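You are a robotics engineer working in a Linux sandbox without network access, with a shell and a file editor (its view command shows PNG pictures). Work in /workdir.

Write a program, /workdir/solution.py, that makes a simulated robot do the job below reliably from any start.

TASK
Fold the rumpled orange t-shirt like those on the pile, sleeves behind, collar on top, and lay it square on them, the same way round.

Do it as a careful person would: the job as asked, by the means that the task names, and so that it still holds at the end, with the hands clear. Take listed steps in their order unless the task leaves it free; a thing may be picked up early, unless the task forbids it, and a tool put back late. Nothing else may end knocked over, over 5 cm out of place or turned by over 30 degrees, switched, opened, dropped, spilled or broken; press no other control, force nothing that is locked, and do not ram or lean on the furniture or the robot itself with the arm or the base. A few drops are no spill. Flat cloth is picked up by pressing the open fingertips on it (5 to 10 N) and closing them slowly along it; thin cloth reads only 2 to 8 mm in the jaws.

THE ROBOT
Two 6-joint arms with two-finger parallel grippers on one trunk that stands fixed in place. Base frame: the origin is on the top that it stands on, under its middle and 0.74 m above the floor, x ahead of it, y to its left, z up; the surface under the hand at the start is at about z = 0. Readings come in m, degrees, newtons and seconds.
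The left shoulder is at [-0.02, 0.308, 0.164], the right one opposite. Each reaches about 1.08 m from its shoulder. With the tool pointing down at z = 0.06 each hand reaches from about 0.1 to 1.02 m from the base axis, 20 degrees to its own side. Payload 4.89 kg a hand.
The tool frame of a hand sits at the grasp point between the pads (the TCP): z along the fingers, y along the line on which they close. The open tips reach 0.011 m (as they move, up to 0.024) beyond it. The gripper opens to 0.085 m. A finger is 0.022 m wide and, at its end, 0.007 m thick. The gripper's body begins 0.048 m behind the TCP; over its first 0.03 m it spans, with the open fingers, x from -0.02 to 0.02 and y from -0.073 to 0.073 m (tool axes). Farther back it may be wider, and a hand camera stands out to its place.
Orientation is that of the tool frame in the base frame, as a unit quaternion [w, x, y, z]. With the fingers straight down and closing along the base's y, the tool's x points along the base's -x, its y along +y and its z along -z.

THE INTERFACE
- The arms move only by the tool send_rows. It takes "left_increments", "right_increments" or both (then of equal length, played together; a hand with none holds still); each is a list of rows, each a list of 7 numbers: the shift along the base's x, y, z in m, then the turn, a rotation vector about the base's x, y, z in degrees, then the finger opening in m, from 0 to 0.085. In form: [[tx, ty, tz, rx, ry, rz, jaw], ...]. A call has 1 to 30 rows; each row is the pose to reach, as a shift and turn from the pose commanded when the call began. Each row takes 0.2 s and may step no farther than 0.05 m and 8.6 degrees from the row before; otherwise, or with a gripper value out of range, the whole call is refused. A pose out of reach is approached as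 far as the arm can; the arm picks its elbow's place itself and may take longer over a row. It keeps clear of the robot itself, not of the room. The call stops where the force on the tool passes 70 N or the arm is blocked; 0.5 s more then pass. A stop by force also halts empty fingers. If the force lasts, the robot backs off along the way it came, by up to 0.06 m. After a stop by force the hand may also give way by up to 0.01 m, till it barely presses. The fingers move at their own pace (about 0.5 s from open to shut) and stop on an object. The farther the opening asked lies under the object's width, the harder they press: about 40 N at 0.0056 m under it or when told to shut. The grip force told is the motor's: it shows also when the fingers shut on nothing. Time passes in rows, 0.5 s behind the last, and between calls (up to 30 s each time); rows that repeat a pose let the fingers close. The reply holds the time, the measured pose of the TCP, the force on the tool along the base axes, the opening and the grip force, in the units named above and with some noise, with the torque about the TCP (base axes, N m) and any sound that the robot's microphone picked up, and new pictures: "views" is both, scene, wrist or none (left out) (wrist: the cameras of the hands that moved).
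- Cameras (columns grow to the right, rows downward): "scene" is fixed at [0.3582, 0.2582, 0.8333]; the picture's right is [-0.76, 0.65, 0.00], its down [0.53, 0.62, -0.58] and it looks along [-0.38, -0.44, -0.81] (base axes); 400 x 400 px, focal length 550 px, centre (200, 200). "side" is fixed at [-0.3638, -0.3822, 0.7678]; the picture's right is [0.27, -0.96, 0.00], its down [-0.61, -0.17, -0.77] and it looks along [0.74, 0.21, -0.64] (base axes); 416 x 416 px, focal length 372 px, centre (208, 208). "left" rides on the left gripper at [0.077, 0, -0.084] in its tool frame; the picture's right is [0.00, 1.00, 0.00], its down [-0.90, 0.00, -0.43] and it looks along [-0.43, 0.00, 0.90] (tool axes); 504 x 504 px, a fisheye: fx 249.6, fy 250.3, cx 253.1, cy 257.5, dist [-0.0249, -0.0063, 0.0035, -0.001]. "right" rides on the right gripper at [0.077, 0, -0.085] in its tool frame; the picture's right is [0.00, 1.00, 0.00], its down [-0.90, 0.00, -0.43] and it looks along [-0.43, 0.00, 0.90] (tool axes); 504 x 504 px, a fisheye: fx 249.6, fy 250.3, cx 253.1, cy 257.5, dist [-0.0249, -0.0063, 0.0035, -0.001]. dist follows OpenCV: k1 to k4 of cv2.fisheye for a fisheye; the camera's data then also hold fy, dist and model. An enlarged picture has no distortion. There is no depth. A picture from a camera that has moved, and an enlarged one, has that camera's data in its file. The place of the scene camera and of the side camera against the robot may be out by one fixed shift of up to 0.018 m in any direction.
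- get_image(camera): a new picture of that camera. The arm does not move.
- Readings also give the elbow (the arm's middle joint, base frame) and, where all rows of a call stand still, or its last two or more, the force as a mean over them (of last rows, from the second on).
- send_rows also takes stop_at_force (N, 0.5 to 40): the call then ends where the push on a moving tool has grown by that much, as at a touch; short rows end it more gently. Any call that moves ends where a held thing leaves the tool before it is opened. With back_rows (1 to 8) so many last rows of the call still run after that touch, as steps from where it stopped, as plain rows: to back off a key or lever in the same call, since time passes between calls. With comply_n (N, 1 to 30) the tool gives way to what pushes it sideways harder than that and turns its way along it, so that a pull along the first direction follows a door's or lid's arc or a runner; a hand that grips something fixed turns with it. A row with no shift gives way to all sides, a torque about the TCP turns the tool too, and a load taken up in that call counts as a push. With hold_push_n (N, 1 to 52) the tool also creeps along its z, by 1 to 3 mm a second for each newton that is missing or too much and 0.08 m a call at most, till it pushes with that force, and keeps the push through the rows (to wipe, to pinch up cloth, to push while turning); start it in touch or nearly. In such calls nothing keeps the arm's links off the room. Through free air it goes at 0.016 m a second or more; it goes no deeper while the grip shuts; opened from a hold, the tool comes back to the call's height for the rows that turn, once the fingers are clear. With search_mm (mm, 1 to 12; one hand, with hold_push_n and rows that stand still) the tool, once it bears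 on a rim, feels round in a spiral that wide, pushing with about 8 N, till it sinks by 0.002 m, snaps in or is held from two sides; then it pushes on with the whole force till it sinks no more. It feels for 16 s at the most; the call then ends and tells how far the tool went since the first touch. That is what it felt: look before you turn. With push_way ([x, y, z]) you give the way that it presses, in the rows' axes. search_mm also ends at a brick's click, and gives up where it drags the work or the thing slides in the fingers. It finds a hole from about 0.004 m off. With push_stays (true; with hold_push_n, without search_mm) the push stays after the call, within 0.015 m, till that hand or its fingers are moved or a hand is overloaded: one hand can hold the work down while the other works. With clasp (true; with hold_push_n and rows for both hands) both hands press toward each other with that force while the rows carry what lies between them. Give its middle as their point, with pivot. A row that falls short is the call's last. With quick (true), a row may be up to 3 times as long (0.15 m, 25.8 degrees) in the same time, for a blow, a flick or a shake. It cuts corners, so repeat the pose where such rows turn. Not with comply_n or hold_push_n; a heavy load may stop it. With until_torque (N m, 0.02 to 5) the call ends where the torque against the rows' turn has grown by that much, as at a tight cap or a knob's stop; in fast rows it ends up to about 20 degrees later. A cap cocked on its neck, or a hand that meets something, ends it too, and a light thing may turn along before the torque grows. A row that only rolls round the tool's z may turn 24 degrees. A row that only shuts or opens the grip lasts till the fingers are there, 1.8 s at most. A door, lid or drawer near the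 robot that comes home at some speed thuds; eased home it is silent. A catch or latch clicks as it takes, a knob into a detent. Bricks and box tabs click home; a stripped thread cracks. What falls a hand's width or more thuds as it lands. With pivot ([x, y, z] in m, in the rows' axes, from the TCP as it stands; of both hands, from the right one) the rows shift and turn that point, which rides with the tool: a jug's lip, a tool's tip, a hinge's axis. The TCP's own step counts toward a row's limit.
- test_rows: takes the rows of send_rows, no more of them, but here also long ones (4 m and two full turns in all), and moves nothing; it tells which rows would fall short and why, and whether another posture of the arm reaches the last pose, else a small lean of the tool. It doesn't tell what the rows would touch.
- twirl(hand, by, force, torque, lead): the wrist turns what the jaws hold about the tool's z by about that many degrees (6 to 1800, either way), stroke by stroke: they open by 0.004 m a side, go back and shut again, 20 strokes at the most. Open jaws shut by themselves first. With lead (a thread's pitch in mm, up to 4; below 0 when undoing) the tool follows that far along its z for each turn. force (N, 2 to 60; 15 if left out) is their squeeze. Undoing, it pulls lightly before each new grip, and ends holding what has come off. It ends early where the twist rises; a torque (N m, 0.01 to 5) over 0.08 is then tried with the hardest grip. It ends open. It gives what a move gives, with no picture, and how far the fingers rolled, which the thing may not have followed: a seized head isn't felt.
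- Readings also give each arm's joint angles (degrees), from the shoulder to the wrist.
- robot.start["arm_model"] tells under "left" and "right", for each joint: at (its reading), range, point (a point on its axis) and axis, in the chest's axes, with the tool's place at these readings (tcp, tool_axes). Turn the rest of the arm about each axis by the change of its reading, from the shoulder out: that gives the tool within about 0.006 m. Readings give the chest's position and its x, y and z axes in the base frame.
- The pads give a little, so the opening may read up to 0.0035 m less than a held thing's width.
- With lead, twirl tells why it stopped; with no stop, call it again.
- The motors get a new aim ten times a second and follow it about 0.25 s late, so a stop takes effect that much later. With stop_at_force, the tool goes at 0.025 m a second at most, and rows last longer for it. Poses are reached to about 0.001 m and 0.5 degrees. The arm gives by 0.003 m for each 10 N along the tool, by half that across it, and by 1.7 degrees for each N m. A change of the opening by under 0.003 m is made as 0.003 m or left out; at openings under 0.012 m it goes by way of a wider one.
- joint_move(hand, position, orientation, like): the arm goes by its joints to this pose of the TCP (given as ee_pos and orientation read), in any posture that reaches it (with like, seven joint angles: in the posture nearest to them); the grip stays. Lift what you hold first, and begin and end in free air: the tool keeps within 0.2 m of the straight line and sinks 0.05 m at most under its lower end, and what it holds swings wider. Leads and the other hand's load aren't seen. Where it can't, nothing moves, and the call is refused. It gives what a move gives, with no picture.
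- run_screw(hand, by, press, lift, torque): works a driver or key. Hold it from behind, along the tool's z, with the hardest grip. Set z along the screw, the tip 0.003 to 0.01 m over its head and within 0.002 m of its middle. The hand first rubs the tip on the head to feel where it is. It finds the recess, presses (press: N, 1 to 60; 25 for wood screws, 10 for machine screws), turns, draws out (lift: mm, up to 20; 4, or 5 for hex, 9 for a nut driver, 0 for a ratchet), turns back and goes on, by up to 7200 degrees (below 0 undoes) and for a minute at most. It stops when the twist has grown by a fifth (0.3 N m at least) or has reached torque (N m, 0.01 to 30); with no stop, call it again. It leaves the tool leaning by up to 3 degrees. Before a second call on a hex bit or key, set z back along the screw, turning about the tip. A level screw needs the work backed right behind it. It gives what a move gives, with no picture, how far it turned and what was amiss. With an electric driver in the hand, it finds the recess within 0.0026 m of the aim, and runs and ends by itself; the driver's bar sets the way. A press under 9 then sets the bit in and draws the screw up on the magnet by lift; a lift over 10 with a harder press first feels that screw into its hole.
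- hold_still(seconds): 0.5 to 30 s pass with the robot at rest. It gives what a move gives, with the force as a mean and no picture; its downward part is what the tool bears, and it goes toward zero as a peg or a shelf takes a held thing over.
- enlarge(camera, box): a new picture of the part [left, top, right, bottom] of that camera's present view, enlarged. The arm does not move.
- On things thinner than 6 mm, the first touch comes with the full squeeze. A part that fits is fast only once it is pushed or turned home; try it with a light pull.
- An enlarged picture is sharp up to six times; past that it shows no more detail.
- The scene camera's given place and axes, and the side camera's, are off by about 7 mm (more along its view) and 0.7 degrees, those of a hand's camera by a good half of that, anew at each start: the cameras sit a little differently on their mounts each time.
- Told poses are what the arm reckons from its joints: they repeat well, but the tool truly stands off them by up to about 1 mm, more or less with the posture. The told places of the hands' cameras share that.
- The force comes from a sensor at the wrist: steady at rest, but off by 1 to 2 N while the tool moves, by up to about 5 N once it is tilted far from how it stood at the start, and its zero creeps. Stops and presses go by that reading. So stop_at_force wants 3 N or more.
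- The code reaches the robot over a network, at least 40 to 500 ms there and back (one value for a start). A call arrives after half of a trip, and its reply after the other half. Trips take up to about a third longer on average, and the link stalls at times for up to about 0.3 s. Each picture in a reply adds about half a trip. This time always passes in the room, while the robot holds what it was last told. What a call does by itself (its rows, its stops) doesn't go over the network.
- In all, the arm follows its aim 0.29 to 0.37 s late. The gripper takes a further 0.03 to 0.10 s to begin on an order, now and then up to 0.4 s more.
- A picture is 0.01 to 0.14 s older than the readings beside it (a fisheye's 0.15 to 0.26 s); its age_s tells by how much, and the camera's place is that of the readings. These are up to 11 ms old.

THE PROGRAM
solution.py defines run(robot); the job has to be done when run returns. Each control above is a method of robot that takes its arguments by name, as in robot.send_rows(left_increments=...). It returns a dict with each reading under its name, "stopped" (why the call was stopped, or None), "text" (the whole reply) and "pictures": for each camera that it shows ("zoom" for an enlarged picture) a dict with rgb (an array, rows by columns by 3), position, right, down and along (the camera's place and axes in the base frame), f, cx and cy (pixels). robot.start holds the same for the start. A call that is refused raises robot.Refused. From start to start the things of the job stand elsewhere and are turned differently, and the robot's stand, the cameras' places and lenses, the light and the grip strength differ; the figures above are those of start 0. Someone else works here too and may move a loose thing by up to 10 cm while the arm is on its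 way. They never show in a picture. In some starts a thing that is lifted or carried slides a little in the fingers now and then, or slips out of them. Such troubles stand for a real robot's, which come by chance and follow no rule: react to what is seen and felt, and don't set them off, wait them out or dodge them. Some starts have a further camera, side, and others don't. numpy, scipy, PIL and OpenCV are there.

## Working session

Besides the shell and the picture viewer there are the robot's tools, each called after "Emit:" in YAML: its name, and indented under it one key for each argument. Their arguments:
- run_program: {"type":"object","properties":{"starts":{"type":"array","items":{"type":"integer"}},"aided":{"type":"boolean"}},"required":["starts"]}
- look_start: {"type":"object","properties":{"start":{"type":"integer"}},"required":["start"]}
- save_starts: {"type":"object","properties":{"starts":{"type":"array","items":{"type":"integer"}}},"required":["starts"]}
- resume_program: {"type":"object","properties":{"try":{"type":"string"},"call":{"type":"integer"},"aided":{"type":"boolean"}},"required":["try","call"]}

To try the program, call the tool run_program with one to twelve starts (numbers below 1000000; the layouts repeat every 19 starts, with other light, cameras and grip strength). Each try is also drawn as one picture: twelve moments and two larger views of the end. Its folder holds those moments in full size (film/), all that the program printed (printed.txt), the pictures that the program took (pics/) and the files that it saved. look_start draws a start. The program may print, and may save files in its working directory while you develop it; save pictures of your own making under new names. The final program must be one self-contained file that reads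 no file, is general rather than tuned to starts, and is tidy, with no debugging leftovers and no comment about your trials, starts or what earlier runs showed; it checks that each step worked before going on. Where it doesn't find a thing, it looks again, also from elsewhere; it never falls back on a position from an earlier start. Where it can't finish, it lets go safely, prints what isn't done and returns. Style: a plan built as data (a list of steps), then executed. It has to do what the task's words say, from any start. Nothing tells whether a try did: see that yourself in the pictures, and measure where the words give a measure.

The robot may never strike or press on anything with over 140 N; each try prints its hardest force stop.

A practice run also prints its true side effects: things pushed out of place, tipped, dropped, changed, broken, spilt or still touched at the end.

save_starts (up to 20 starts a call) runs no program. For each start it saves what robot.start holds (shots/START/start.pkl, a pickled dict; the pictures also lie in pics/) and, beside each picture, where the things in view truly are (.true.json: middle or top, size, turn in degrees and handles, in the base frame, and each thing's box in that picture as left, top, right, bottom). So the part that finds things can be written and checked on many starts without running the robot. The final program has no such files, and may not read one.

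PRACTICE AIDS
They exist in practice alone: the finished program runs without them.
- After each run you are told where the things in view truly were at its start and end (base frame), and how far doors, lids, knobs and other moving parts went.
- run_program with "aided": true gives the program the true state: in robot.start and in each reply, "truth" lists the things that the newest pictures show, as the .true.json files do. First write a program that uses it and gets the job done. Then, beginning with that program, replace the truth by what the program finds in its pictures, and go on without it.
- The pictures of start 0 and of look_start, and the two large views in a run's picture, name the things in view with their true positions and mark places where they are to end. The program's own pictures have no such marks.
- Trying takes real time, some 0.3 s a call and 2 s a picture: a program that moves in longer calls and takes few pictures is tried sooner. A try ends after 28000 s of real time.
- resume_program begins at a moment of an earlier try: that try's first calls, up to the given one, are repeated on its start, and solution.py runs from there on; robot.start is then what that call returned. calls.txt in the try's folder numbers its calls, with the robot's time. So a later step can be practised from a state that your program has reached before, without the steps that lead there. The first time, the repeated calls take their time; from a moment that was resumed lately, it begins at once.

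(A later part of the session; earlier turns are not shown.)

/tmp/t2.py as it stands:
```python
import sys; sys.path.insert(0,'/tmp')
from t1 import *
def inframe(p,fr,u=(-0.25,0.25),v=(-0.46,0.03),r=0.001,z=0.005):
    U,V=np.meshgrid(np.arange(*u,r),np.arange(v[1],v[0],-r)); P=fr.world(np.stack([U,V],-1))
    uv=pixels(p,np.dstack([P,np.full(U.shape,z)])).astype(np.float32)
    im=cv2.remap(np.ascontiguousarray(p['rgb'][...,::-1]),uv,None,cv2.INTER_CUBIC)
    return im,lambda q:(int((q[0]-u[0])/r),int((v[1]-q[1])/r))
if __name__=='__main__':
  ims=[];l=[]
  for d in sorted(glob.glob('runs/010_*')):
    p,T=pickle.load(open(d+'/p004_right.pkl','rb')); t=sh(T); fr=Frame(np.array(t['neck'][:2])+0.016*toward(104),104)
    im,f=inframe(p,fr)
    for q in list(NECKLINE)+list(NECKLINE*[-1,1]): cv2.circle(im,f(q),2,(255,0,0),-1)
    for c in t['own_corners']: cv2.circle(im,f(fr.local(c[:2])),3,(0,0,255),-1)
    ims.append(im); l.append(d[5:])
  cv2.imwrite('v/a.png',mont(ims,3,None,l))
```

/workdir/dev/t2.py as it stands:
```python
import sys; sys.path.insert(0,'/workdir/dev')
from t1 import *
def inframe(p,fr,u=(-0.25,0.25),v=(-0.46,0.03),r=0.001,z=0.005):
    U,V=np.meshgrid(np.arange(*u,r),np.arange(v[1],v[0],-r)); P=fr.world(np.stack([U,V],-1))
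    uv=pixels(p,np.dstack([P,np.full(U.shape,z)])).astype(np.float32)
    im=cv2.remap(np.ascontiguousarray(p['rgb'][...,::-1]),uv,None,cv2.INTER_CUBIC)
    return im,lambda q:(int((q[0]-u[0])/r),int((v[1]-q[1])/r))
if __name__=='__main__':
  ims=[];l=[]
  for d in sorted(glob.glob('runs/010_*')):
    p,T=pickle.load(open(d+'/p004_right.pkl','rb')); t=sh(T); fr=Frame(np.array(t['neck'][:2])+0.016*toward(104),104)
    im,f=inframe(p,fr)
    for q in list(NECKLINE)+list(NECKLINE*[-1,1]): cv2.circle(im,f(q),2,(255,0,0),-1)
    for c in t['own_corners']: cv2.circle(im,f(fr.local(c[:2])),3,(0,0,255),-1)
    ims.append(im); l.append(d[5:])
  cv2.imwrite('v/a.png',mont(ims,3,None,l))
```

```bash
cd /workdir; cat src/b_arm.py src/c_move.py
```

```text
# ---------------------------------------------------------------- the arms' shape

SHOULDER = np.array([0.06, -0.42, 0.164])    # of the right arm; the left one is its mirror image
UPPER_ARM, FOREARM = 0.425, 0.392
TIP = 0.0225                                 # from the TCP to the fingertips
UP = np.array([0.0, 0.0, 1.0])
LINKS = ("base", "shoulder", "upper", "elbow", "fore", "wrist1", "wrist2",
         "hand", "knuckles", "camera", "box", "fingers")
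RADII = np.array([0.072, 0.062, 0.055, 0.062, 0.048, 0.052, 0.048, 0.042, 0.022, 0.03, 0.025, 0.012])
GUARD_RADII = np.array([0.076, 0.07, 0.081, 0.094, 0.052, 0.057, 0.047, 0.046, 0.025, 0.025, 0.026, 0.033])
OWN_GAPS = np.array([[0.145, 0.145, 0.14, 0.14, 0.106, 0.105, 0.125, 0.128],      # from the base, shoulder and upper arm
                     [0.14, 0.14, 0.13, 0.129, 0.088, 0.101, 0.1, 0.108],         # to the forearm and all after it
                     [0.0, 0.142, 0.121, 0.132, 0.111, 0.102, 0.111, 0.118]])
MAST = np.array([[[0, 0, 0], [0, 0, 0.07]], [[-0.08, 0, 0.1], [0.045, 0, 0.1]], [[0, 0, 0.1], [-0.12, 0, 0.9]]])
MAST_RADII = np.array([0.045, 0.032, 0.025])


def base_of(hand):
    return SHOULDER[:2] * [1, -1 if hand == "left" else 1]


def attitude(yaw, lean):
    """Tool orientations: fingers down, turned by yaw, then leant toward the level vector lean (its length the angle)."""
    yaw, lean = np.atleast_1d(yaw), np.atleast_2d(lean)
    tilt = Rotation.from_rotvec(np.c_[lean[:, 1], -lean[:, 0], np.zeros(len(lean))], degrees=True)
    return tilt * Rotation.from_rotvec(np.outer(yaw, UP), degrees=True) * Rotation.from_quat([0, 1, 0, 0])


def arm_shape(hand, tips, yaws, leans):
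    """The links' centre lines (poses, links, 2, 3), the room left to the joints' limits and the arm's heading."""
    mirror = np.array([1, -1 if hand == "left" else 1, 1])
    axes = attitude(yaws, leans).as_matrix()
    x, y, z = (axes[:, :, k] * mirror for k in range(3))
    tcp = tips * mirror - TIP * z
    wrist = tcp - 0.242 * z
    radius = np.linalg.norm((wrist - SHOULDER)[:, :2], axis=1)
    swing = np.arctan2(*(wrist - SHOULDER)[:, 1::-1].T) - np.arcsin(np.minimum(0.134 / radius, 1))
    ahead = np.c_[np.cos(swing), np.sin(swing), 0 * swing]
    aside = np.cross(UP, ahead)
    bend = np.cross(z, aside)
    bend /= np.linalg.norm(bend, axis=1, keepdims=True)
    fifth = wrist - 0.1 * bend
    fourth = fifth - 0.127 * aside
    out, rise = ((fourth - SHOULDER) * ahead).sum(1), fourth[:, 2] - SHOULDER[2]
    reach = np.hypot(out, rise)
    knee = np.arccos(np.clip((reach ** 2 - UPPER_ARM ** 2 - FOREARM ** 2) / (2 * UPPER_ARM * FOREARM), -1, 1))
    lift = np.arctan2(out, rise) - np.arctan2(FOREARM * np.sin(knee), UPPER_ARM + FOREARM * np.cos(knee))
    root = SHOULDER + 0 * ahead
    elbow = root + UPPER_ARM * (np.sin(lift)[:, None] * ahead + np.cos(lift)[:, None] * UP)
    box = tcp - 0.1 * z - 0.045 * x
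    lines = np.array([(root * [1, 1, 0], root), (root, root + 0.16 * aside),
                      (root + 0.138 * aside, elbow + 0.138 * aside), (elbow + 0.16 * aside, elbow - 0.01 * aside),
                      (elbow + 0.007 * aside, fourth), (fourth - 0.02 * aside, fifth), (fifth - 0.02 * bend, wrist),
                      (wrist - 0.02 * z, tcp - 0.075 * z), (tcp - 0.06 * z + 0.05 * y, tcp - 0.06 * z - 0.05 * y),
                      (tcp - 0.11 * z + 0.03 * x, tcp - 0.09 * z + 0.085 * x), (box, box),
                      (tcp - 0.075 * z, tcp + 0.012 * z)]).transpose(2, 0, 1, 3)
    swing = np.degrees(swing) * mirror[1]
    roll = np.degrees(np.arctan2(-(x * np.cross(z, bend)).sum(1), -(x * bend).sum(1))) * mirror[1]
    roll = np.abs(nearest_turn(roll, swing - yaws))
    room = np.min([radius - 0.15, UPPER_ARM + FOREARM - 0.004 - reach, reach - 0.12, (172 - roll) / 400], axis=0)
    return lines * mirror, room, swing


def gap(one, other):
    """The distance between line segments (..., 2, 3)."""
    u, v = one[..., 1, :] - one[..., 0, :], other[..., 1, :] - other[..., 0, :]
    w = one[..., 0, :] - other[..., 0, :]
    uu, uv, vv, uw, vw = (np.einsum("...k,...k", a, b) for a, b in ((u, u), (u, v), (v, v), (u, w), (v, w)))
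    s = np.clip((uv * vw - vv * uw) / (uu * vv - uv * uv + 1e-12), 0, 1)
    t = np.clip((uv * s + vw) / (vv + 1e-12), 0, 1)
    s = np.clip((uv * t - uw) / (uu + 1e-12), 0, 1)
    apart = w + s[..., None] * u - t[..., None] * v
    return np.sqrt(np.einsum("...k,...k", apart, apart))


@dataclass
class Room:
    """What the arms must keep off: the wall ahead, and boxes (middle, heading, half sizes) on the table."""
    wall: float = np.inf
    boxes: dict = field(default_factory=dict)
    caution: float = 0.0

    def height_at(self, spot):
        return max([0.0] + [half[2] for middle, turn, half in self.boxes.values()
                            if (np.abs(np.array([toward(turn), toward(turn + 90)]) @ (spot - middle)) < half[:2] + 0.04).all()])

    def clearance(self, hand, tips, yaws, leans, other):
        """How much room each pose leaves; other holds the other arm's lines at each pose."""
        lines, room, _ = arm_shape(hand, tips, yaws, leans)
        outer = LINKS.index("fore")
        margins = [room, (gap(lines[:, :3, None], lines[:, None, outer:]) - OWN_GAPS).min((1, 2)) - self.caution]
        margins.append((gap(lines[:, outer:, None], MAST) - RADII[outer:, None] - MAST_RADII).min((1, 2)) - 0.015 - self.caution)
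        few = slice(None, None, 1 + len(lines) // 120)
        spare = gap(lines[few, :, None], other[few, None]).min(0) - GUARD_RADII[:, None] - GUARD_RADII
        mine, theirs = np.nonzero(spare < max(0.2, spare.min() + 0.01))
        margins.append((gap(lines[:, mine], other[:, theirs]) - GUARD_RADII[mine] - GUARD_RADII[theirs]).min(1) - self.caution)
        margins.append((self.wall - lines[..., 0].max(2) - RADII).min(1) - 0.012)
        margins.append((lines[:, outer:-1, :, 2].min(2) - RADII[outer:-1]).min(1) - 0.005)
        ends = np.concatenate([lines[:, outer:-1], lines[:, outer:-1].mean(2, keepdims=True)], 2)
        for middle, turn, half in self.boxes.values():
            shift = ends[..., :2] - middle
            beyond = np.stack([np.abs(shift @ toward(turn)), np.abs(shift @ toward(turn + 90)), ends[..., 2]], -1) - half
            distance = np.linalg.norm(np.maximum(beyond, 0), axis=-1) + np.minimum(beyond.max(-1), 0)
            margins.append((distance.min(2) - RADII[outer:-1]).min(1) - 0.005 - self.caution)
        self.margins = margins  # DEV
        return np.min(margins, axis=0)


# ---------------------------------------------------------------- moving

ROW_TIME, ROW_TURN, ROWS_A_CALL = 0.2, 8.0, 30
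SPEED = 0.22
NODE_SPACING = 0.08
LEANS = np.array([(a, b) for a in range(-48, 49, 8) for b in range(-48, 49, 8) if np.hypot(a, b) <= 51], float)
PINCH_OPENING, PINCH_FORCE, HOVER = 0.04, 6.0, 0.07
PUSH_OPENING, PUSH_LEVEL = 0.068, -0.0045      # jaws this wide are shorter: the level puts their tips just over the table
FINGER_HALF, RUN_UP, OVER_PILE = 0.011, 0.025, 0.11
WIDE_OPEN, THINNEST_CLOTH = 0.085, 0.001


@dataclass
class Way:
    """A pose on a hand's way. Where yaw or jaw is None it stays as it is; where lean is None it is planned."""
    tip: np.ndarray
    yaw: float = None
    lean: np.ndarray = None
    jaw: float = None
    liked: tuple = (0.0, 0.0)
    speed: float = SPEED


@dataclass
class Pinch:
    """Where to take the cloth: the jaws close along the heading across, give or take slack.

    later holds the ways that the hand will go with the cloth, their yaw counted from that of the pinch.
    """
    spot: np.ndarray
    across: float
    slack: float = 20
    height: float = 0.004
    later: list = ()
    liked: tuple = (0.0, 0.0)
    opening: float = PINCH_OPENING
    force: float = PINCH_FORCE
    thinnest: float = 0.0015


class Arms:
    """Moves both arms, leaning the tools so that the links keep clear of each other and of the room."""

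    def __init__(self, robot):
        self.robot = robot
        self.reading = robot.start
        self.room = Room()
        self.jaw = {hand: min(WIDE_OPEN, robot.start[hand + "_width"]) for hand in HANDS}
        self.holding = {}

    def rotation(self, hand):
        w, x, y, z = self.reading[hand + "_orientation"]
        return Rotation.from_quat([x, y, z, w])

    def pose(self, hand):
        rotation = self.rotation(hand)
        fingers = rotation.apply(UP)
        lean = fingers[:2] / max(np.hypot(*fingers[:2]), 1e-9) * np.degrees(np.arccos(min(1.0, -fingers[2])))
        yaw = heading((attitude(0, lean)[0] * attitude(0, [0, 0])[0].inv()).inv().apply(rotation.apply([-1, 0, 0])))
        tip = np.array(self.reading[hand + "_ee_pos"]) + TIP * fingers
        swing = arm_shape(hand, tip[None], [yaw], [lean])[2][0]
        return Way(tip, nearest_turn(yaw, swing), lean, self.jaw[hand])

    def tip(self, hand):
        return self.pose(hand).tip

    def nodes(self, ways, starts):
        """Cuts the hands' ways into equally many short legs."""
        nodes = {hand: [starts[hand]] for hand in HANDS}
        for k in range(max(len(way) for way in ways.values())):
            goals = {}
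            for hand in HANDS:
                last = nodes[hand][-1]
                goal = ways[hand][k] if k < len(ways.get(hand, ())) else last
                goals[hand] = replace(goal, yaw=last.yaw if goal.yaw is None else goal.yaw,
                                      jaw=last.jaw if goal.jaw is None else goal.jaw)
            lasts = {hand: nodes[hand][-1] for hand in HANDS}
            legs = max(1, *(int(np.ceil(max(np.linalg.norm(goals[h].tip - lasts[h].tip) / NODE_SPACING,
                                            abs(goals[h].yaw - lasts[h].yaw) / 35))) for h in HANDS))
            for hand in HANDS:
                last, goal = lasts[hand], goals[hand]
                for share in np.arange(1, legs + 1) / legs:
                    nodes[hand].append(replace(goal, tip=last.tip + share * (goal.tip - last.tip),
                                               yaw=last.yaw + share * (goal.yaw - last.yaw),
                                               jaw=last.jaw + share * (goal.jaw - last.jaw),
                                               lean=goal.lean if share == 1 or goal.lean is last.lean else None))
        return nodes

    def best_leans(self, hand, nodes, others):
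        """The smoothest leans that keep the hand's nodes clear, with their cost and their clearances."""
        choices = [LEANS if node.lean is None else np.atleast_2d(node.lean) for node in nodes]
        which = np.repeat(np.arange(len(nodes)), [len(choice) for choice in choices])
        leans = np.vstack(choices)
        other = arm_shape(HANDS[hand == "left"], np.array([n.tip for n in others]), np.array([n.yaw for n in others]),
                          np.array([n.liked if n.lean is None else np.atleast_2d(n.lean)[0] for n in others]))[0]
        margin = self.room.clearance(hand, np.array([n.tip for n in nodes])[which],
                                     np.array([n.yaw for n in nodes])[which], leans, other[which])
        cost = (((leans - np.array([n.liked for n in nodes])[which]) / 20) ** 2).sum(1) \
            + (np.maximum(0.02 - margin, 0) / 0.008) ** 2 + (np.maximum(-margin, 0) / 0.002) ** 2
        total, back = cost[which == 0], []
        for k in range(1, len(nodes)):
            step = total[:, None] + (((choices[k - 1][:, None] - choices[k]) / 12) ** 2).sum(2)
            back.append(step.argmin(0))
            total = step.min(0) + cost[which == k]
        picks = [total.argmin()]
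        for pointers in reversed(back):
            picks.insert(0, pointers[picks[0]])
        planned = [replace(node, lean=choice[pick]) for node, choice, pick in zip(nodes, choices, picks)]
        return planned, total.min(), np.array([margin[which == k][pick] for k, pick in enumerate(picks)])

    def plan(self, ways, starts=None):
        """The hands' ways as nodes with leans, and the least clearance, not counting what is lacking at the start."""
        nodes = self.nodes(ways, starts or {hand: self.pose(hand) for hand in HANDS})
        planned, least = dict(nodes), {}
        for hand in list(ways) * len(ways):
            if least.get(hand, -1) < 0.005:
                planned[hand], _, margins = self.best_leans(hand, nodes[hand], planned[HANDS[hand == "left"]])
                least[hand] = margins[1:].min() - min(0, margins[0])
        return {hand: planned[hand] for hand in ways}, min(least.values())

    def move(self, ways, **options):
        """Takes the hands along their ways together."""
        planned, least = self.plan(ways)
        if least < -0.02 - self.room.caution:
            raise Setback("there is no clear way for the arms")
        times = [0.0]
        for k in range(1, len(next(iter(planned.values())))):
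            legs = [(nodes[k - 1], nodes[k]) for nodes in planned.values()]
            turns = [np.hypot(b.yaw - a.yaw, np.linalg.norm(b.lean - a.lean)) * 1.05 for a, b in legs]
            lengths = [(np.linalg.norm(b.tip - a.tip) + TIP * np.radians(np.linalg.norm(b.lean - a.lean))) / b.speed
                       for a, b in legs]
            times.append(times[-1] + max(0.1, *lengths, max(turns) / ROW_TURN * ROW_TIME))
        moments = np.linspace(0, times[-1], int(np.ceil(times[-1] / ROW_TIME - 1e-6)) + 1)[1:]
        rows = {}
        for hand, nodes in planned.items():
            table = np.array([[*n.tip, n.yaw, *n.lean, n.jaw] for n in nodes])
            rows[hand] = np.stack([np.interp(moments, times, column) for column in table.T], 1)
        return self.play(rows, **options)

    def play(self, rows, **options):
        """Sends rows of tip, yaw, lean and jaw, and checks that the hands got there and still hold their cloth."""
        origin = {hand: (np.array(self.reading[hand + "_ee_pos"]), self.rotation(hand)) for hand in rows}
        for first in range(0, len(next(iter(rows.values()))), ROWS_A_CALL):
            increments = {}
            for hand, table in rows.items():
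                part = table[first:first + ROWS_A_CALL]
                turns = attitude(part[:, 3], part[:, 4:6])
                places = part[:, :3] - TIP * turns.apply(UP)
                increments[hand + "_increments"] = np.c_[places - origin[hand][0],
                                                         (turns * origin[hand][1].inv()).as_rotvec(degrees=True),
                                                         np.clip(part[:, 6], 0, WIDE_OPEN)].tolist()
                origin[hand], self.jaw[hand] = (places[-1], turns[-1]), part[-1, 6]
            self.reading = self.robot.send_rows(views="none", **increments, **options)
            short = max(np.linalg.norm(origin[hand][0] - self.reading[hand + "_ee_pos"]) for hand in rows)
            if "leant on" in self.reading["text"] or short > 0.012 and not options:
                self.check_grips()
                self.room.caution += 0.008
                raise Setback("an arm did not get through: " + str(self.reading["stopped"] or "too little room"))
        return self.reading

    def on_the_spot(self, hands, lifts, jaw=None):
        """Rows that only lift the hands from where they are."""
        poses = {hand: self.pose(hand) for hand in hands}
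        return {hand: np.array([[*pose.tip + lift * UP, pose.yaw, *pose.lean, pose.jaw if jaw is None else jaw]
                                for lift in lifts]) for hand, pose in poses.items()}

    def free_way(self, hand, goal):
        """A way through the air to the goal: up, round the arm's own base, and down."""
        start = self.pose(hand)
        base = base_of(hand)
        a, b = start.tip[:2] - base, goal.tip[:2] - base
        if np.linalg.norm(a - b) < 0.02:
            return [goal]
        floor = 0.14 if np.linalg.norm(a - b) > 0.1 else min(start.tip[2], goal.tip[2]) + 0.04
        ways = []
        for share in (0.1, 0.5, 0.9):
            spot = a + share * (b - a)
            spot *= max(1, min(0.27, max(np.linalg.norm(a), np.linalg.norm(b)) + 0.05 * (share == 0.5)) / np.linalg.norm(spot)) \
                if share == 0.5 else 1
            ways.append(Way(at(base + spot, max(floor, start.tip[2] + share * (goal.tip[2] - start.tip[2]))),
                            start.yaw + share * (goal.yaw - start.yaw), jaw=goal.jaw, liked=goal.liked, speed=0.24))
        return ways + [goal]

    def move_in_turn(self, ways):
        """Moves the hands together where that is safe, else one after the other."""
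        if len(ways) == 1 or self.plan(ways)[1] > -0.003:
            self.move(ways)
        else:
            for hand in sorted(ways, key=lambda h: -self.plan({h: ways[h]})[1]):
                self.move({hand: ways[hand]})

    def travel(self, goals):
        """Brings empty hands to their goals."""
        self.move_in_turn({hand: self.free_way(hand, goal) for hand, goal in goals.items()})

    def choose_pinches(self, pinches):
        """For each pinch the pose that suits it and the ways after it best."""
        starts = {hand: self.pose(hand) for hand in HANDS}
        for hand, pinch in pinches.items():
            starts[hand] = Way(at(pinch.spot, pinch.height), pinch.across - 90, np.array(pinch.liked), 0.0)
        chosen = {}
        for hand, pinch in pinches.items():
            swing = arm_shape(hand, starts[hand].tip[None], [0.0], [[0, 0]])[2][0]
            options = []
            for off in np.linspace(-pinch.slack, pinch.slack, 2 * int(pinch.slack // 25) + 3):
                for flip in (-90, 90):
                    yaw = nearest_turn(pinch.across + flip + off, swing)
                    first = replace(starts[hand], yaw=yaw, liked=pinch.liked,
                                    lean=np.outer(np.arange(-32, 33, 8), toward(yaw)))
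                    ways = {h: [replace(way, yaw=(yaw if h == hand else starts[h].yaw) + (way.yaw or 0))
                                for way in p.later] or [first if h == hand else starts[h]] for h, p in pinches.items()}
                    nodes = self.nodes(ways, {**starts, hand: first})
                    keep = np.unique(np.linspace(0, len(nodes[hand]) - 1, 6).round().astype(int))
                    planned, cost, _ = self.best_leans(hand, *([nodes[h][k] for k in keep]
                                                               for h in (hand, HANDS[hand == "left"])))
                    effort = abs(yaw - self.pose(hand).yaw) / 120 + 2 * (off / max(pinch.slack, 1)) ** 2
                    options.append((cost + effort, planned[0]))
            starts[hand] = chosen[hand] = min(options, key=lambda option: option[0])[1]
        return chosen

    def can_pinch(self, hand, pinch):
        pose = self.choose_pinches({hand: pinch})[hand]
        return self.best_leans(hand, [pose], [self.pose(HANDS[hand == "left"])])[2][0] > 0

    def press(self, hands, force):
        """Lets the fingertips sink until they bear on the cloth."""
        for _ in range(3):
            self.play(self.on_the_spot(hands, [0] * 4), hold_push_n=force, push_way=[0, 0, -1])
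            hands = [hand for hand in hands if self.reading[hand + "_ft_force"][2] < 0.4 * force]
            if not hands:
                break

    def pinch(self, pinches, inward):
        """Presses the open fingertips on the cloth and closes them; a hand that gets too little tries farther inward."""
        poses = self.choose_pinches(pinches)
        ways = {}
        for hand, pose in poses.items():
            low = replace(pose, tip=pose.tip + 0.004 * UP, jaw=pinches[hand].opening, speed=0.15)
            hover = replace(low, tip=pose.tip + HOVER * UP, lean=None, liked=tuple(pose.lean), speed=SPEED)
            ways[hand] = self.free_way(hand, hover) + [low]
        self.move_in_turn(ways)
        self.holding.update({hand: pose.yaw for hand, pose in poses.items()})
        hands = list(pinches)
        for attempt in range(1, 4):
            self.press(hands, max(pinches[hand].force for hand in hands) + 2 * (attempt > 1))
            self.play(self.on_the_spot(hands, [0.0005], jaw=0.0))
            hands = [hand for hand in hands if self.reading[hand + "_width"] < pinches[hand].thinnest]
            if not hands or attempt == 3:
                break
            for hand in hands:
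                low = ways[hand][-1]
                self.play(self.on_the_spot([hand], [0.002], jaw=low.jaw))
                tip = low.tip + at(0.006 * attempt * unit(inward - low.tip[:2]), 0)
                self.move({hand: [replace(low, tip=self.tip(hand) + 0.02 * UP), replace(low, tip=tip + 0.015 * UP), replace(low, tip=tip)]})
        self.check_grips()

    def check_grips(self):
        for hand in self.holding:
            if self.reading[hand + "_width"] < THINNEST_CLOTH:
                raise Setback(f"the {hand} hand holds no cloth")

    def carry(self, ways):
        """Moves hands that hold cloth; the ways' yaws count from those of the pinches."""
        self.move({hand: [replace(w, yaw=None if w.yaw is None else self.holding[hand] + w.yaw) for w in way]
                   for hand, way in ways.items()})
        self.check_grips()

    def let_go(self, opening=PINCH_OPENING, sweep=(0.0, 0.0), hands=None):
        """Opens the jaws and draws them off the cloth, first along the level sweep and then up."""
        hands = hands or list(self.holding)
        for hand in hands:
            del self.holding[hand]
        self.play(self.on_the_spot(hands, [0.0005], jaw=opening))
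        poses = {hand: self.pose(hand) for hand in hands}
        self.move({hand: [Way(pose.tip + at(0.7 * np.array(sweep), 0.012), liked=tuple(pose.lean), speed=0.12),
                          Way(pose.tip + at(sweep, 0.07), liked=tuple(pose.lean / 2))] for hand, pose in poses.items()})

    def tip_over(self, sweep):
        """Lets go of an upright edge: the jaws open along the level sweep, and the trailing finger lays the edge flat."""
        poses = {hand: self.pose(hand) for hand in self.holding}
        self.holding = {}
        stages = ((0.13, 0.001, 0.016, 0.015), (0.33, 0.003, 0.028, 0.02), (1, 0.006, 0.028, 0.04), (1, 0.076, 0.028, 0.15))
        self.move({hand: [Way(pose.tip + at(share * sweep, rise), jaw=jaw, liked=tuple(pose.lean), speed=speed)
                          for share, rise, jaw, speed in stages] for hand, pose in poses.items()})

    def margins(self, hand, tips, yaws, leans):
        """How much room poses of one hand leave while the other stands still."""
        other = self.pose(HANDS[hand == "left"])
        lines = arm_shape(HANDS[hand == "left"], other.tip[None], [other.yaw], [other.lean])[0]
        return self.room.clearance(hand, tips, yaws, leans, np.repeat(lines, len(tips), 0))

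    def ease(self, hand):
        """Where an arm has too little room, lifts its hand a little, unturned, toward where it has most."""
        pose = self.pose(hand)
        tips = pose.tip + 0.04 * np.array([(0, 0, 0), *product((0, -1, 1), (0, -1, 1), (0.7,))])
        margins = self.margins(hand, tips, np.full(len(tips), pose.yaw), np.tile(pose.lean, (len(tips), 1)))
        if margins[0] < 0.005 and margins.argmax():
            self.move({hand: [replace(pose, tip=tips[margins.argmax()], speed=0.1)]})

    def break_off(self):
        """Lowers what is held to where it cannot fall, lets it go, and takes the hands out of tight spots and up."""
        tips = {hand: self.tip(hand) for hand in self.holding}
        if tips:
            with suppress(Setback):
                self.move({hand: [Way(at(tip, min(tip[2], 0.03 + self.room.height_at(tip[:2]))))] for hand, tip in tips.items()})
            with suppress(Setback):
                self.let_go()
        for hand in HANDS:
            with suppress(Setback):
                self.ease(hand)
        for hand in HANDS:
            tip = self.tip(hand)
            if tip[2] < OVER_PILE - 0.02:
                self.move({hand: [Way(at(tip, OVER_PILE), liked=tuple(self.pose(hand).lean), speed=0.1)]})

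    def pushing_pose(self, hand, touch, facing, shift):
        """The best pose for both open fingertips to push low on a side, leaning so that they go first, and its cost.

        Close to its own base the arm gains room by touching off the middle and by leaning a little sideways.
        """
        ahead, left = toward(facing), toward(facing + 90)
        outward = left * np.sign(left @ (touch - base_of(hand)))
        swing = arm_shape(hand, at(touch + shift / 2, 0)[None], [0.0], [[0, 0]])[2][0]
        flip, forward, aside, off = np.array(list(product((0, 180), (8, 11, 14, 18), (0, 3), (0, 0.012, 0.022, 0.03)))).T
        yaws, leans = nearest_turn(facing + flip, swing), np.outer(forward, ahead) - np.outer(aside, outward)
        rise = np.radians(FINGER_HALF * forward + (PUSH_OPENING / 2 + 0.007) * aside)
        tips = np.c_[touch - FINGER_HALF * ahead + np.outer(off, outward), rise + PUSH_LEVEL]
        track = np.linspace(at(-RUN_UP * ahead, 0), at(shift, 0), 10)
        track = np.vstack([track, track[[0, -1]] + OVER_PILE * UP])
        margins = self.margins(hand, (tips[:, None] + track).reshape(-1, 3), np.repeat(yaws, len(track)),
                               np.repeat(leans, len(track), 0)).reshape(len(tips), -1).min(1)
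        costs = (np.maximum(0.006 - margins, 0) / 0.003) ** 2 + (np.maximum(2 * rise - 0.006, 0) / 0.001) ** 2 \
            + (off / 0.015) ** 2 + ((forward - 20) / 8) ** 2 + np.abs(yaws - self.pose(hand).yaw) / 360
        best = costs.argmin()
        self.push_note = (forward[best], aside[best], off[best], flip[best], margins[best].round(3))  # DEV
        return Way(tips[best], yaws[best], leans[best], PUSH_OPENING), costs[best]

    def slide(self, hand, touch, facing, shift):
        """Pushes a thing by the shift, touching its side at touch."""
        pose, _ = self.pushing_pose(hand, touch, facing, shift)
        print("   push", round(facing), "off", round(nearest_turn(heading(shift) - facing, 0)), np.linalg.norm(shift).round(3), *self.push_note)  # DEV
        back, forth = at(-RUN_UP * toward(facing), 0), at(shift, 0)
        ways = [replace(pose, tip=pose.tip + offset, speed=speed) for offset, speed in (
            (back + OVER_PILE * UP, SPEED), (back + 0.02 * UP, 0.18), (back, 0.08), (0, 0.06), (forth, 0.1),
            (forth + back + 0.005 * UP, 0.06), (forth + back + OVER_PILE * UP, SPEED))]
        self.move({hand: self.free_way(hand, ways[0]) + ways[1:]})
```

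```bash
cd /workdir; ls runs | tail -15; cat seq.py | head -40; grep -n "STEP\|Setback\|trail\|   top\|   packet\|   !" runs/035_start159/log.txt | head -60; echo; grep -n -B6 -A8 "robot's body" runs/035_start165/log.txt | cut -c1-220 | head -60
```

```text
032_start144
033_start144
034_start144
035_start152
035_start153
035_start154
035_start155
035_start157
035_start159
035_start160
035_start163
035_start165
035_start166
035_start167
035_start168
"""seq.py RUN starts [res] [cols] [lo:hi]: all looks of these starts, in a fixed table frame"""
import sys,re; sys.path.insert(0,'/workdir/dev')
from t2 import *
run=sys.argv[1]; R=float(sys.argv[3]) if len(sys.argv)>3 else 0.0032; cols=int(sys.argv[4]) if len(sys.argv)>4 else 7
lo,hi=(int(a) for a in sys.argv[5].split(':')) if len(sys.argv)>5 else (0,99)
ims=[];l=[]
for s in sys.argv[2].split(','):
    d=f'runs/{run}_start{s}'; L=open(d+'/log.txt').read(); m=re.search(r'SURVEYED (\d+)',L); n0=int(m.group(1)) if m else 0
    for f in sorted(glob.glob(d+'/p*.pkl'))[n0:][lo:hi]:
        p,T=pickle.load(open(f,'rb'))
        if p['position'][2]<0.41: continue
        ims.append(inframe(p,Frame(np.array([0.32,-0.23]),103),(-0.3,0.3),(-0.3,0.3),R)[0]); l.append(s+' '+os.path.basename(f)[1:4])
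    while len(ims)%cols: ims.append(np.zeros((9,9,3),np.uint8)); l.append('')
cv2.imwrite('v/a.png',mont(ims,cols,None,l))
12:STEP survey the table and the pile True
14:STEP make room on the table True
26:   trail 0.387
41:STEP shake the shirt out True
51:STEP spread it face down True
62:STEP fold the far side in True
73:STEP fold the near side in True
83:   packet [ 0.011 -0.121] 2.4 [0.176 0.22 ] 0.94
84:STEP fold the hem up True
101:   packet [ 0.011 -0.121] 2.2 [0.177 0.22 ] 0.94
102:STEP slide the pile out to both hands True
112:   top [-0.086 -0.105] [0.086 0.119] pile [0.087 0.104] print [0.013 0.024]
113:STEP lay the shirt on the pile False
120:Setback: the shirt is not to be seen
145:STEP make room on the table True
156:   trail 0.328
157:Setback: the shirt does not come open
158:STEP shake the shirt out False
172:   trail 0.367
187:STEP shake the shirt out True
197:STEP spread it face down False
200:STEP make room on the table True
211:   trail 0.432
237:STEP shake the shirt out True
247:STEP spread it face down False
250:STEP make room on the table True
262:   trail 0.362
287:STEP shake the shirt out True
297:STEP spread it face down False

83-MARK 6 call 64
84-#65 t=168.0 real=5 cpu=0.2 n=12 R [0.234, -0.635, 0.302] F[0.3, -0.5, -0.8] w0.0851 g0.2 
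85-#66 pic 13 right ([0.159, -0.631, 0.052], -98.0) ([0.169, -0.64, 0.031], -97.0) ([0.163, -0.636, 0.01], -100.0)
86-#67 t=170.0 real=2 cpu=0.2 n=1 L [0.385, 0.12, 0.323] F[0.3, -0.5, -0.1] w0.0851 g0.0 
87-   push -8 off 14 0.191 8.0 3.0 0.03 0.0 -0.003
88-#68 t=178.4 real=13 cpu=3.9 n=27 R [0.116, -0.66, 0.022] F[-1.7, -0.2, 0.1] w0.0679 g0.2 
89:   ! right hand out of reach, approached as far as the arm can: row 17 (row 17: the arm would meet the robot's body; short by 0.012 m and 0.0 degrees)
90-Setback: an arm did not get through: too little room
91-STEP slide the pile out to both hands False
92-#69 t=180.2 real=5 cpu=0.0 n=4 R [0.156, -0.7, 0.05] F[-0.9, -0.3, -0.7] w0.0679 g0.1 
93-#70 t=182.3 real=3 cpu=0.0 n=5 R [0.157, -0.699, 0.132] F[-0.9, 0.1, -0.8] w0.0679 g0.0 
94-#71 t=186.1 real=4 cpu=0.1 n=13 L [0.386, 0.12, 0.323] F[-0.1, 0.3, 0.0] w0.0851 g0.1 R [0.421, -0.26, 0.372] F[0.1, 0.5, -0.7] w0.0847 g0.1 
95-#72 pic 14 right
96-   packet [-0.002 -0.123] -1.1 [0.179 0.21 ] 0.96
97-#73 t=189.5 real=3 cpu=0.2 n=8 R [0.424, -0.609, 0.303] F[0.6, 0.5, -0.5] w0.0847 g0.0 
```

```bash
cd /workdir; python3 seq.py 035 159 0.0034 8 13:99; sed -n 108,150p runs/035_start159/log.txt | cut -c1-200
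```

```text
#84 t=238.4 real=52 cpu=0.0 n=10 L [0.308, -0.397, 0.101] F[0.6, -2.4, 2.5] w0.0048 g28.1 R [0.299, -0.546, 0.104] F[1.0, 0.4, 0.8] w0.006 g27.7 
#85 t=241.8 real=70 cpu=0.0 n=11 L [0.28, -0.398, 0.175] F[0.0, -1.6, 1.5] w0.0276 g0.1 R [0.275, -0.547, 0.178] F[-0.4, -0.8, -0.4] w0.028 g0.1 
#86 t=246.2 real=7 cpu=0.2 n=15 L [0.332, 0.12, 0.322] F[-0.5, 0.5, 0.0] w0.0852 g0.1 R [0.448, -0.472, 0.303] F[-0.8, -0.6, -0.4] w0.0852 g0.0 
#87 pic 18 right ([0.377, -0.474, 0.052], -88.0) ([0.391, -0.473, 0.031], -88.0) ([0.388, -0.469, 0.01], -88.0)
   top [-0.086 -0.105] [0.086 0.119] pile [0.087 0.104] print [0.013 0.024]
STEP lay the shirt on the pile False
#88 t=249.0 real=3 cpu=0.1 n=5 L [0.332, 0.12, 0.323] F[-0.8, 0.0, 0.8] w0.0852 g0.1 R [0.369, -0.26, 0.373] F[-0.5, -0.4, 0.6] w0.0852 g0.0 
#89 pic 19 right
#90 t=251.5 real=3 cpu=0.1 n=4 L [0.332, 0.12, 0.323] F[-0.1, 0.3, 0.0] w0.0852 g0.1 R [0.277, -0.12, 0.372] F[-0.4, -0.1, -0.1] w0.0852 g0.2 
#91 pic 20 right
#92 t=255.1 real=5 cpu=0.1 n=9 L [0.333, 0.12, 0.322] F[-0.3, 0.4, -0.4] w0.0852 g0.1 R [0.407, -0.5, 0.372] F[-0.5, 0.5, -0.1] w0.0852 g0.1 
#93 pic 21 right
Setback: the shirt is not to be seen
#94 t=257.9 real=3 cpu=0.1 n=5 L [0.332, 0.12, 0.323] F[-0.3, -0.1, 0.1] w0.0852 g0.1 R [0.377, -0.3, 0.373] F[-0.7, -0.5, 0.2] w0.0852 g0.1 
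#95 pic 22 right
#96 t=260.7 real=2 cpu=0.1 n=5 L [0.332, 0.12, 0.323] F[-0.6, -0.5, -0.3] w0.0852 g0.1 R [0.448, -0.472, 0.302] F[-0.5, -0.1, -0.4] w0.0852 g0.0 
#97 pic 23 right ([0.377, -0.474, 0.052], -88.0) ([0.391, -0.473, 0.031], -88.0) ([0.388, -0.469, 0.01], -88.0)
#98 t=264.0 real=3 cpu=0.1 n=7 R [0.372, -0.76, 0.243] F[-0.4, 0.5, -0.3] w0.0852 g0.1 
#99 t=268.1 real=10 cpu=0.1 n=15 L [0.421, -0.409, 0.108] F[-0.3, 0.1, 0.9] w0.04 g0.0 
#100 t=270.1 real=36 cpu=0.0 n=4 L [0.421, -0.409, 0.101] F[-0.4, -0.5, 2.1] w0.04 g0.2 
#101 t=271.9 real=28 cpu=0.0 n=4 L [0.421, -0.409, 0.098] F[0.4, -0.3, 2.5] w0.04 g0.1 
#102 t=274.4 real=69 cpu=0.0 n=1 L [0.421, -0.408, 0.098] F[-0.2, -0.2, 1.9] w0.004 g28.0 
#103 t=281.0 real=214 cpu=0.1 n=27 L [0.442, -0.1, 0.072] F[-0.2, -0.3, 0.6] w0.004 g28.0 
#104 t=282.5 real=26 cpu=0.0 n=1 L [0.442, -0.1, 0.073] F[0.2, -0.3, 0.4] w0.04 g0.0 
#105 t=283.9 real=13 cpu=0.0 n=2 L [0.442, -0.1, 0.143] F[-0.7, 0.5, -0.3] w0.04 g0.1 
#106 t=286.4 real=4 cpu=0.0 n=7 R [0.447, -0.472, 0.302] F[-0.6, -0.1, 0.3] w0.0852 g0.1 
#107 pic 24 right ([0.377, -0.474, 0.052], -88.0) ([0.391, -0.473, 0.031], -88.0) ([0.388, -0.469, 0.01], -88.0)
#108 t=290.7 real=6 cpu=0.2 n=12 L [0.332, 0.12, 0.323] F[-0.1, 0.3, -0.4] w0.0848 g0.0 
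   push -90 off -14 0.188 14.0 0.0 0.0 0.0 0.025
#109 t=301.6 real=22 cpu=4.0 n=30 R [0.348, -0.531, 0.024] F[-0.5, 0.2, -0.2] w0.068 g0.0 
#110 t=303.4 real=3 cpu=0.0 n=3 R [0.347, -0.525, 0.13] F[-0.5, 0.5, -0.8] w0.068 g0.1 
#111 t=307.0 real=4 cpu=0.0 n=13 R [0.403, -0.654, 0.303] F[-0.3, 0.5, -0.3] w0.0852 g0.0 
#112 pic 25 right ([0.338, -0.645, 0.052], -93.0) ([0.349, -0.65, 0.031], -93.0) ([0.347, -0.65, 0.01], -93.0)
   push 180 off -5 0.275 11.0 0.0 0.0 180.0 0.003
#113 t=316.9 real=23 cpu=2.4 n=29 R [0.209, -0.63, 0.13] F[-0.5, -0.5, -0.6] w0.0684 g0.1 
#114 t=319.0 real=5 cpu=0.0 n=5 R [0.136, -0.621, 0.302] F[0.0, 0.2, -0.2] w0.0852 g0.1 
#115 pic 26 right ([0.061, -0.633, 0.052], -91.0) ([0.071, -0.636, 0.031], -90.0) ([0.069, -0.636, 0.01], -90.0)
STEP make room on the table True
MARK 1 call 115
#116 t=323.3 real=5 cpu=0.2 n=12 L [0.332, 0.12, 0.322] F[0.2, -0.3, -0.3] w0.0848 g0.1 R [0.296, -0.17, 0.373] F[-0.6, -0.3, -0.1] w0.0852 g0.0 
#117 pic 27 right
#118 t=327.7 real=5 cpu=0.2 n=13 R [0.372, -0.76, 0.243] F[-0.3, 0.7, -0.6] w0.0852 g0.1 
#119 t=331.0 real=12 cpu=0.3 n=10 L [0.443, -0.082, 0.031] F[-1.3, 0.3, 1.7] w0.0404 g0.1 
```

View /workdir/v/a.png

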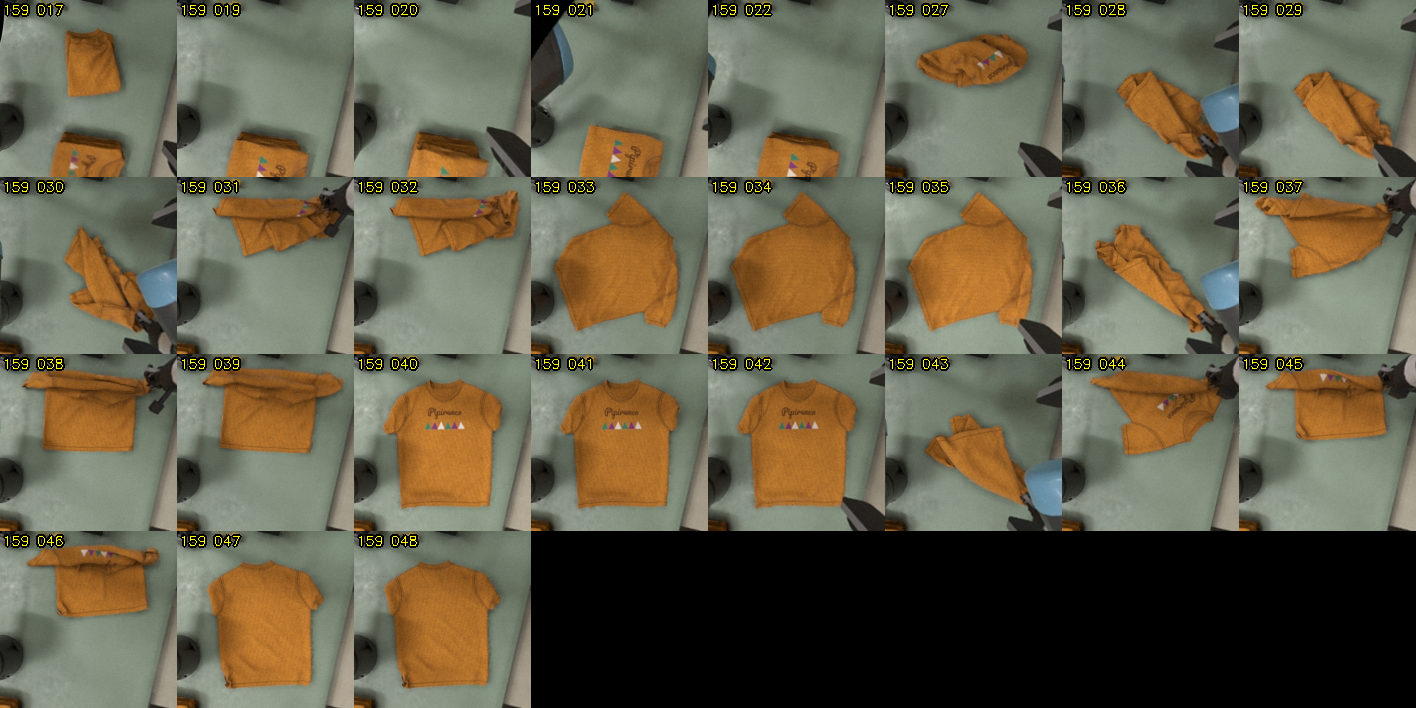

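```bash
cd /workdir; cat dev/t2.py | head -60; cat ba.py; cat fin.py; ls runs/035_start159 | head -80; ls runs/035_start159/pics | head; head -c 700 runs/035_start159/pics/$(ls runs/035_start159/pics | grep json | tail -1); head -20 runs/035_start159/calls.txt
```

```text
import sys; sys.path.insert(0,'/workdir/dev')
from t1 import *
def inframe(p,fr,u=(-0.25,0.25),v=(-0.46,0.03),r=0.001,z=0.005):
    U,V=np.meshgrid(np.arange(*u,r),np.arange(v[1],v[0],-r)); P=fr.world(np.stack([U,V],-1))
    uv=pixels(p,np.dstack([P,np.full(U.shape,z)])).astype(np.float32)
    im=cv2.remap(np.ascontiguousarray(p['rgb'][...,::-1]),uv,None,cv2.INTER_CUBIC)
    return im,lambda q:(int((q[0]-u[0])/r),int((v[1]-q[1])/r))
if __name__=='__main__':
  ims=[];l=[]
  for d in sorted(glob.glob('runs/010_*')):
    p,T=pickle.load(open(d+'/p004_right.pkl','rb')); t=sh(T); fr=Frame(np.array(t['neck'][:2])+0.016*toward(104),104)
    im,f=inframe(p,fr)
    for q in list(NECKLINE)+list(NECKLINE*[-1,1]): cv2.circle(im,f(q),2,(255,0,0),-1)
    for c in t['own_corners']: cv2.circle(im,f(fr.local(c[:2])),3,(0,0,255),-1)
    ims.append(im); l.append(d[5:])
  cv2.imwrite('v/a.png',mont(ims,3,None,l))
"""ba.py RUN [starts]: the packet on the table and on the pile, at one scale"""
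import sys,re; sys.path.insert(0,'/workdir/dev')
from t2 import *
only=sys.argv[2].split(',') if len(sys.argv)>2 else None
ds=[d for r in sys.argv[1].split(',') for d in sorted(glob.glob(f'runs/{r}_*')) if not only or d.split('start')[1] in only]
ims=[];l=[]
for d in ds:
    L=open(d+'/log.txt').read().split('\n'); pic=None; a=b=None
    for x in L:
        m=re.match(r'#\d+ pic (\d+)',x)
        if m: pic=int(m.group(1))
        if x.startswith('   packet'): a=pic
        if x.startswith('   top'): b=pic
    for k,z in ((a,0.012),(b,0.075)):
        if k is None: continue
        p,T=pickle.load(open(f'{d}/p{k:03d}_right.pkl','rb'))
        q=min(TopView(p,z).patches(),key=lambda q:np.linalg.norm(q.middle-p['position'][:2])); fr=q.slab(103 if z<0.05 else 0)[0]
        im,f=inframe(p,fr,(-0.125,0.125),(-0.135,0.135),0.001,z)
        cv2.rectangle(im,f((-0.0945,0.1145)),f((0.0945,-0.1145)),(255,255,255),1)
        ims.append(im); l.append(d[14:])
cv2.imwrite('v/a.png',mont(ims,6,None,l))
"""fin.py RUN[,RUN] [picture index from end] [starts]: the stacked shirt in the true top shirt's frame, with that shirt's outline"""
import sys; sys.path.insert(0,'/workdir/dev')
from t2 import *
ims=[];l=[]; back=int(sys.argv[2]) if len(sys.argv)>2 else 1; only=sys.argv[3].split(',') if len(sys.argv)>3 else None
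ds=[d for r in sys.argv[1].split(',') for d in sorted(glob.glob(f'runs/{r}_*')) if not only or d.split('start')[1] in only]
r=0.0006 if len(ds)<7 else 0.0008
for d in ds:
    p,T=pickle.load(open(sorted(glob.glob(d+'/p*right.pkl'))[-back],'rb')); P=[t for t in T or [] if 'folded' in t['name']]
    if P: t=max(P,key=lambda t:t['centre'][2]); fr=Frame(np.array(t['centre'][:2]),t['yaw']+90)
    else:
        q=min(TopView(p,0.082).patches(),key=lambda q:np.linalg.norm(q.middle-p['position'][:2])); fr=q.slab(0)[0]
    im,f=inframe(p,fr,(-0.14,0.14),(-0.15,0.15),r,0.082)
    if P:
        cv2.rectangle(im,f((-0.0945,0.1145)),f((0.0945,-0.1145)),(255,255,255),1); t=sh(T)
        for c in t['own_corners']+[t['neck']]: cv2.circle(im,f(fr.local(c[:2])),3,(255,0,0),-1)
        print(d,len(P),'neck',fr.local(t['neck'][:2]),t['neck'][2],'corners',fr.local(np.array(t['own_corners'])[:,:2]).ravel(),{k:v for k,v in t.items() if k not in('own_corners','neck','name','box')})
    ims.append(im); l.append(d[5:])
cv2.imwrite('v/a.png',mont(ims,min(len(ims),3 if len(ds)<7 else 4),None,l))
calls.txt
film
film.png
log.txt
p001_left.pkl
p002_right.pkl
p003_right.pkl
p004_right.pkl
p005_right.pkl
p006_right.pkl
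p007_right.pkl
p008_right.pkl
p009_right.pkl
p010_right.pkl
p011_right.pkl
p012_right.pkl
p013_right.pkl
p014_right.pkl
p015_right.pkl
p016_right.pkl
p017_right.pkl
p018_right.pkl
p019_right.pkl
p020_right.pkl
p021_right.pkl
p022_right.pkl
p023_right.pkl
p024_right.pkl
p025_right.pkl
p026_right.pkl
p027_right.pkl
p028_right.pkl
p029_right.pkl
p030_right.pkl
p031_right.pkl
p032_right.pkl
p033_right.pkl
p034_right.pkl
p035_right.pkl
p036_right.pkl
p037_right.pkl
p038_right.pkl
p039_right.pkl
p040_right.pkl
p041_right.pkl
p042_right.pkl
p043_right.pkl
p044_right.pkl
p045_right.pkl
p046_right.pkl
p047_right.pkl
p048_right.pkl
pics
printed.txt
solution.py
state_0.pkl
state_1.pkl
state_2.pkl
state_3.pkl
state_4.pkl
state_5.pkl
state_6.pkl
state_7.pkl
000_left.json
000_left.png
000_right.json
000_right.png
000_scene.json
000_scene.png
000_side.json
000_side.png
002_left.json
002_left.png
{"position": [0.2926, -0.2595, 0.4563], "right": [0.0052, 1.0, 0.001], "down": [0.9037, -0.0051, 0.4282], "along": [0.4282, -0.0013, -0.9037], "f": 249.6, "cx": 253.1, "cy": 257.5, "fy": 250.3, "dist": [-0.0249, -0.0063, 0.0035, -0.001], "model": "fisheye", "age_s": 0.183}1 2.3 s send_rows
2 2.8 s get_image
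3 4.3 s send_rows
4 4.8 s get_image
5 7.0 s send_rows
6 7.4 s get_image
7 9.2 s send_rows
8 9.6 s get_image
9 15.5 s send_rows
10 15.9 s get_image
11 22.2 s send_rows
12 22.6 s get_image
13 26.7 s send_rows
14 30.2 s send_rows
15 32.0 s send_rows
16 33.9 s send_rows
17 40.0 s send_rows
18 46.8 s send_rows
19 50.5 s send_rows
20 50.9 s get_image
```

```bash
cd /workdir; python3 ba.py 035
```

```text
(no output)
```

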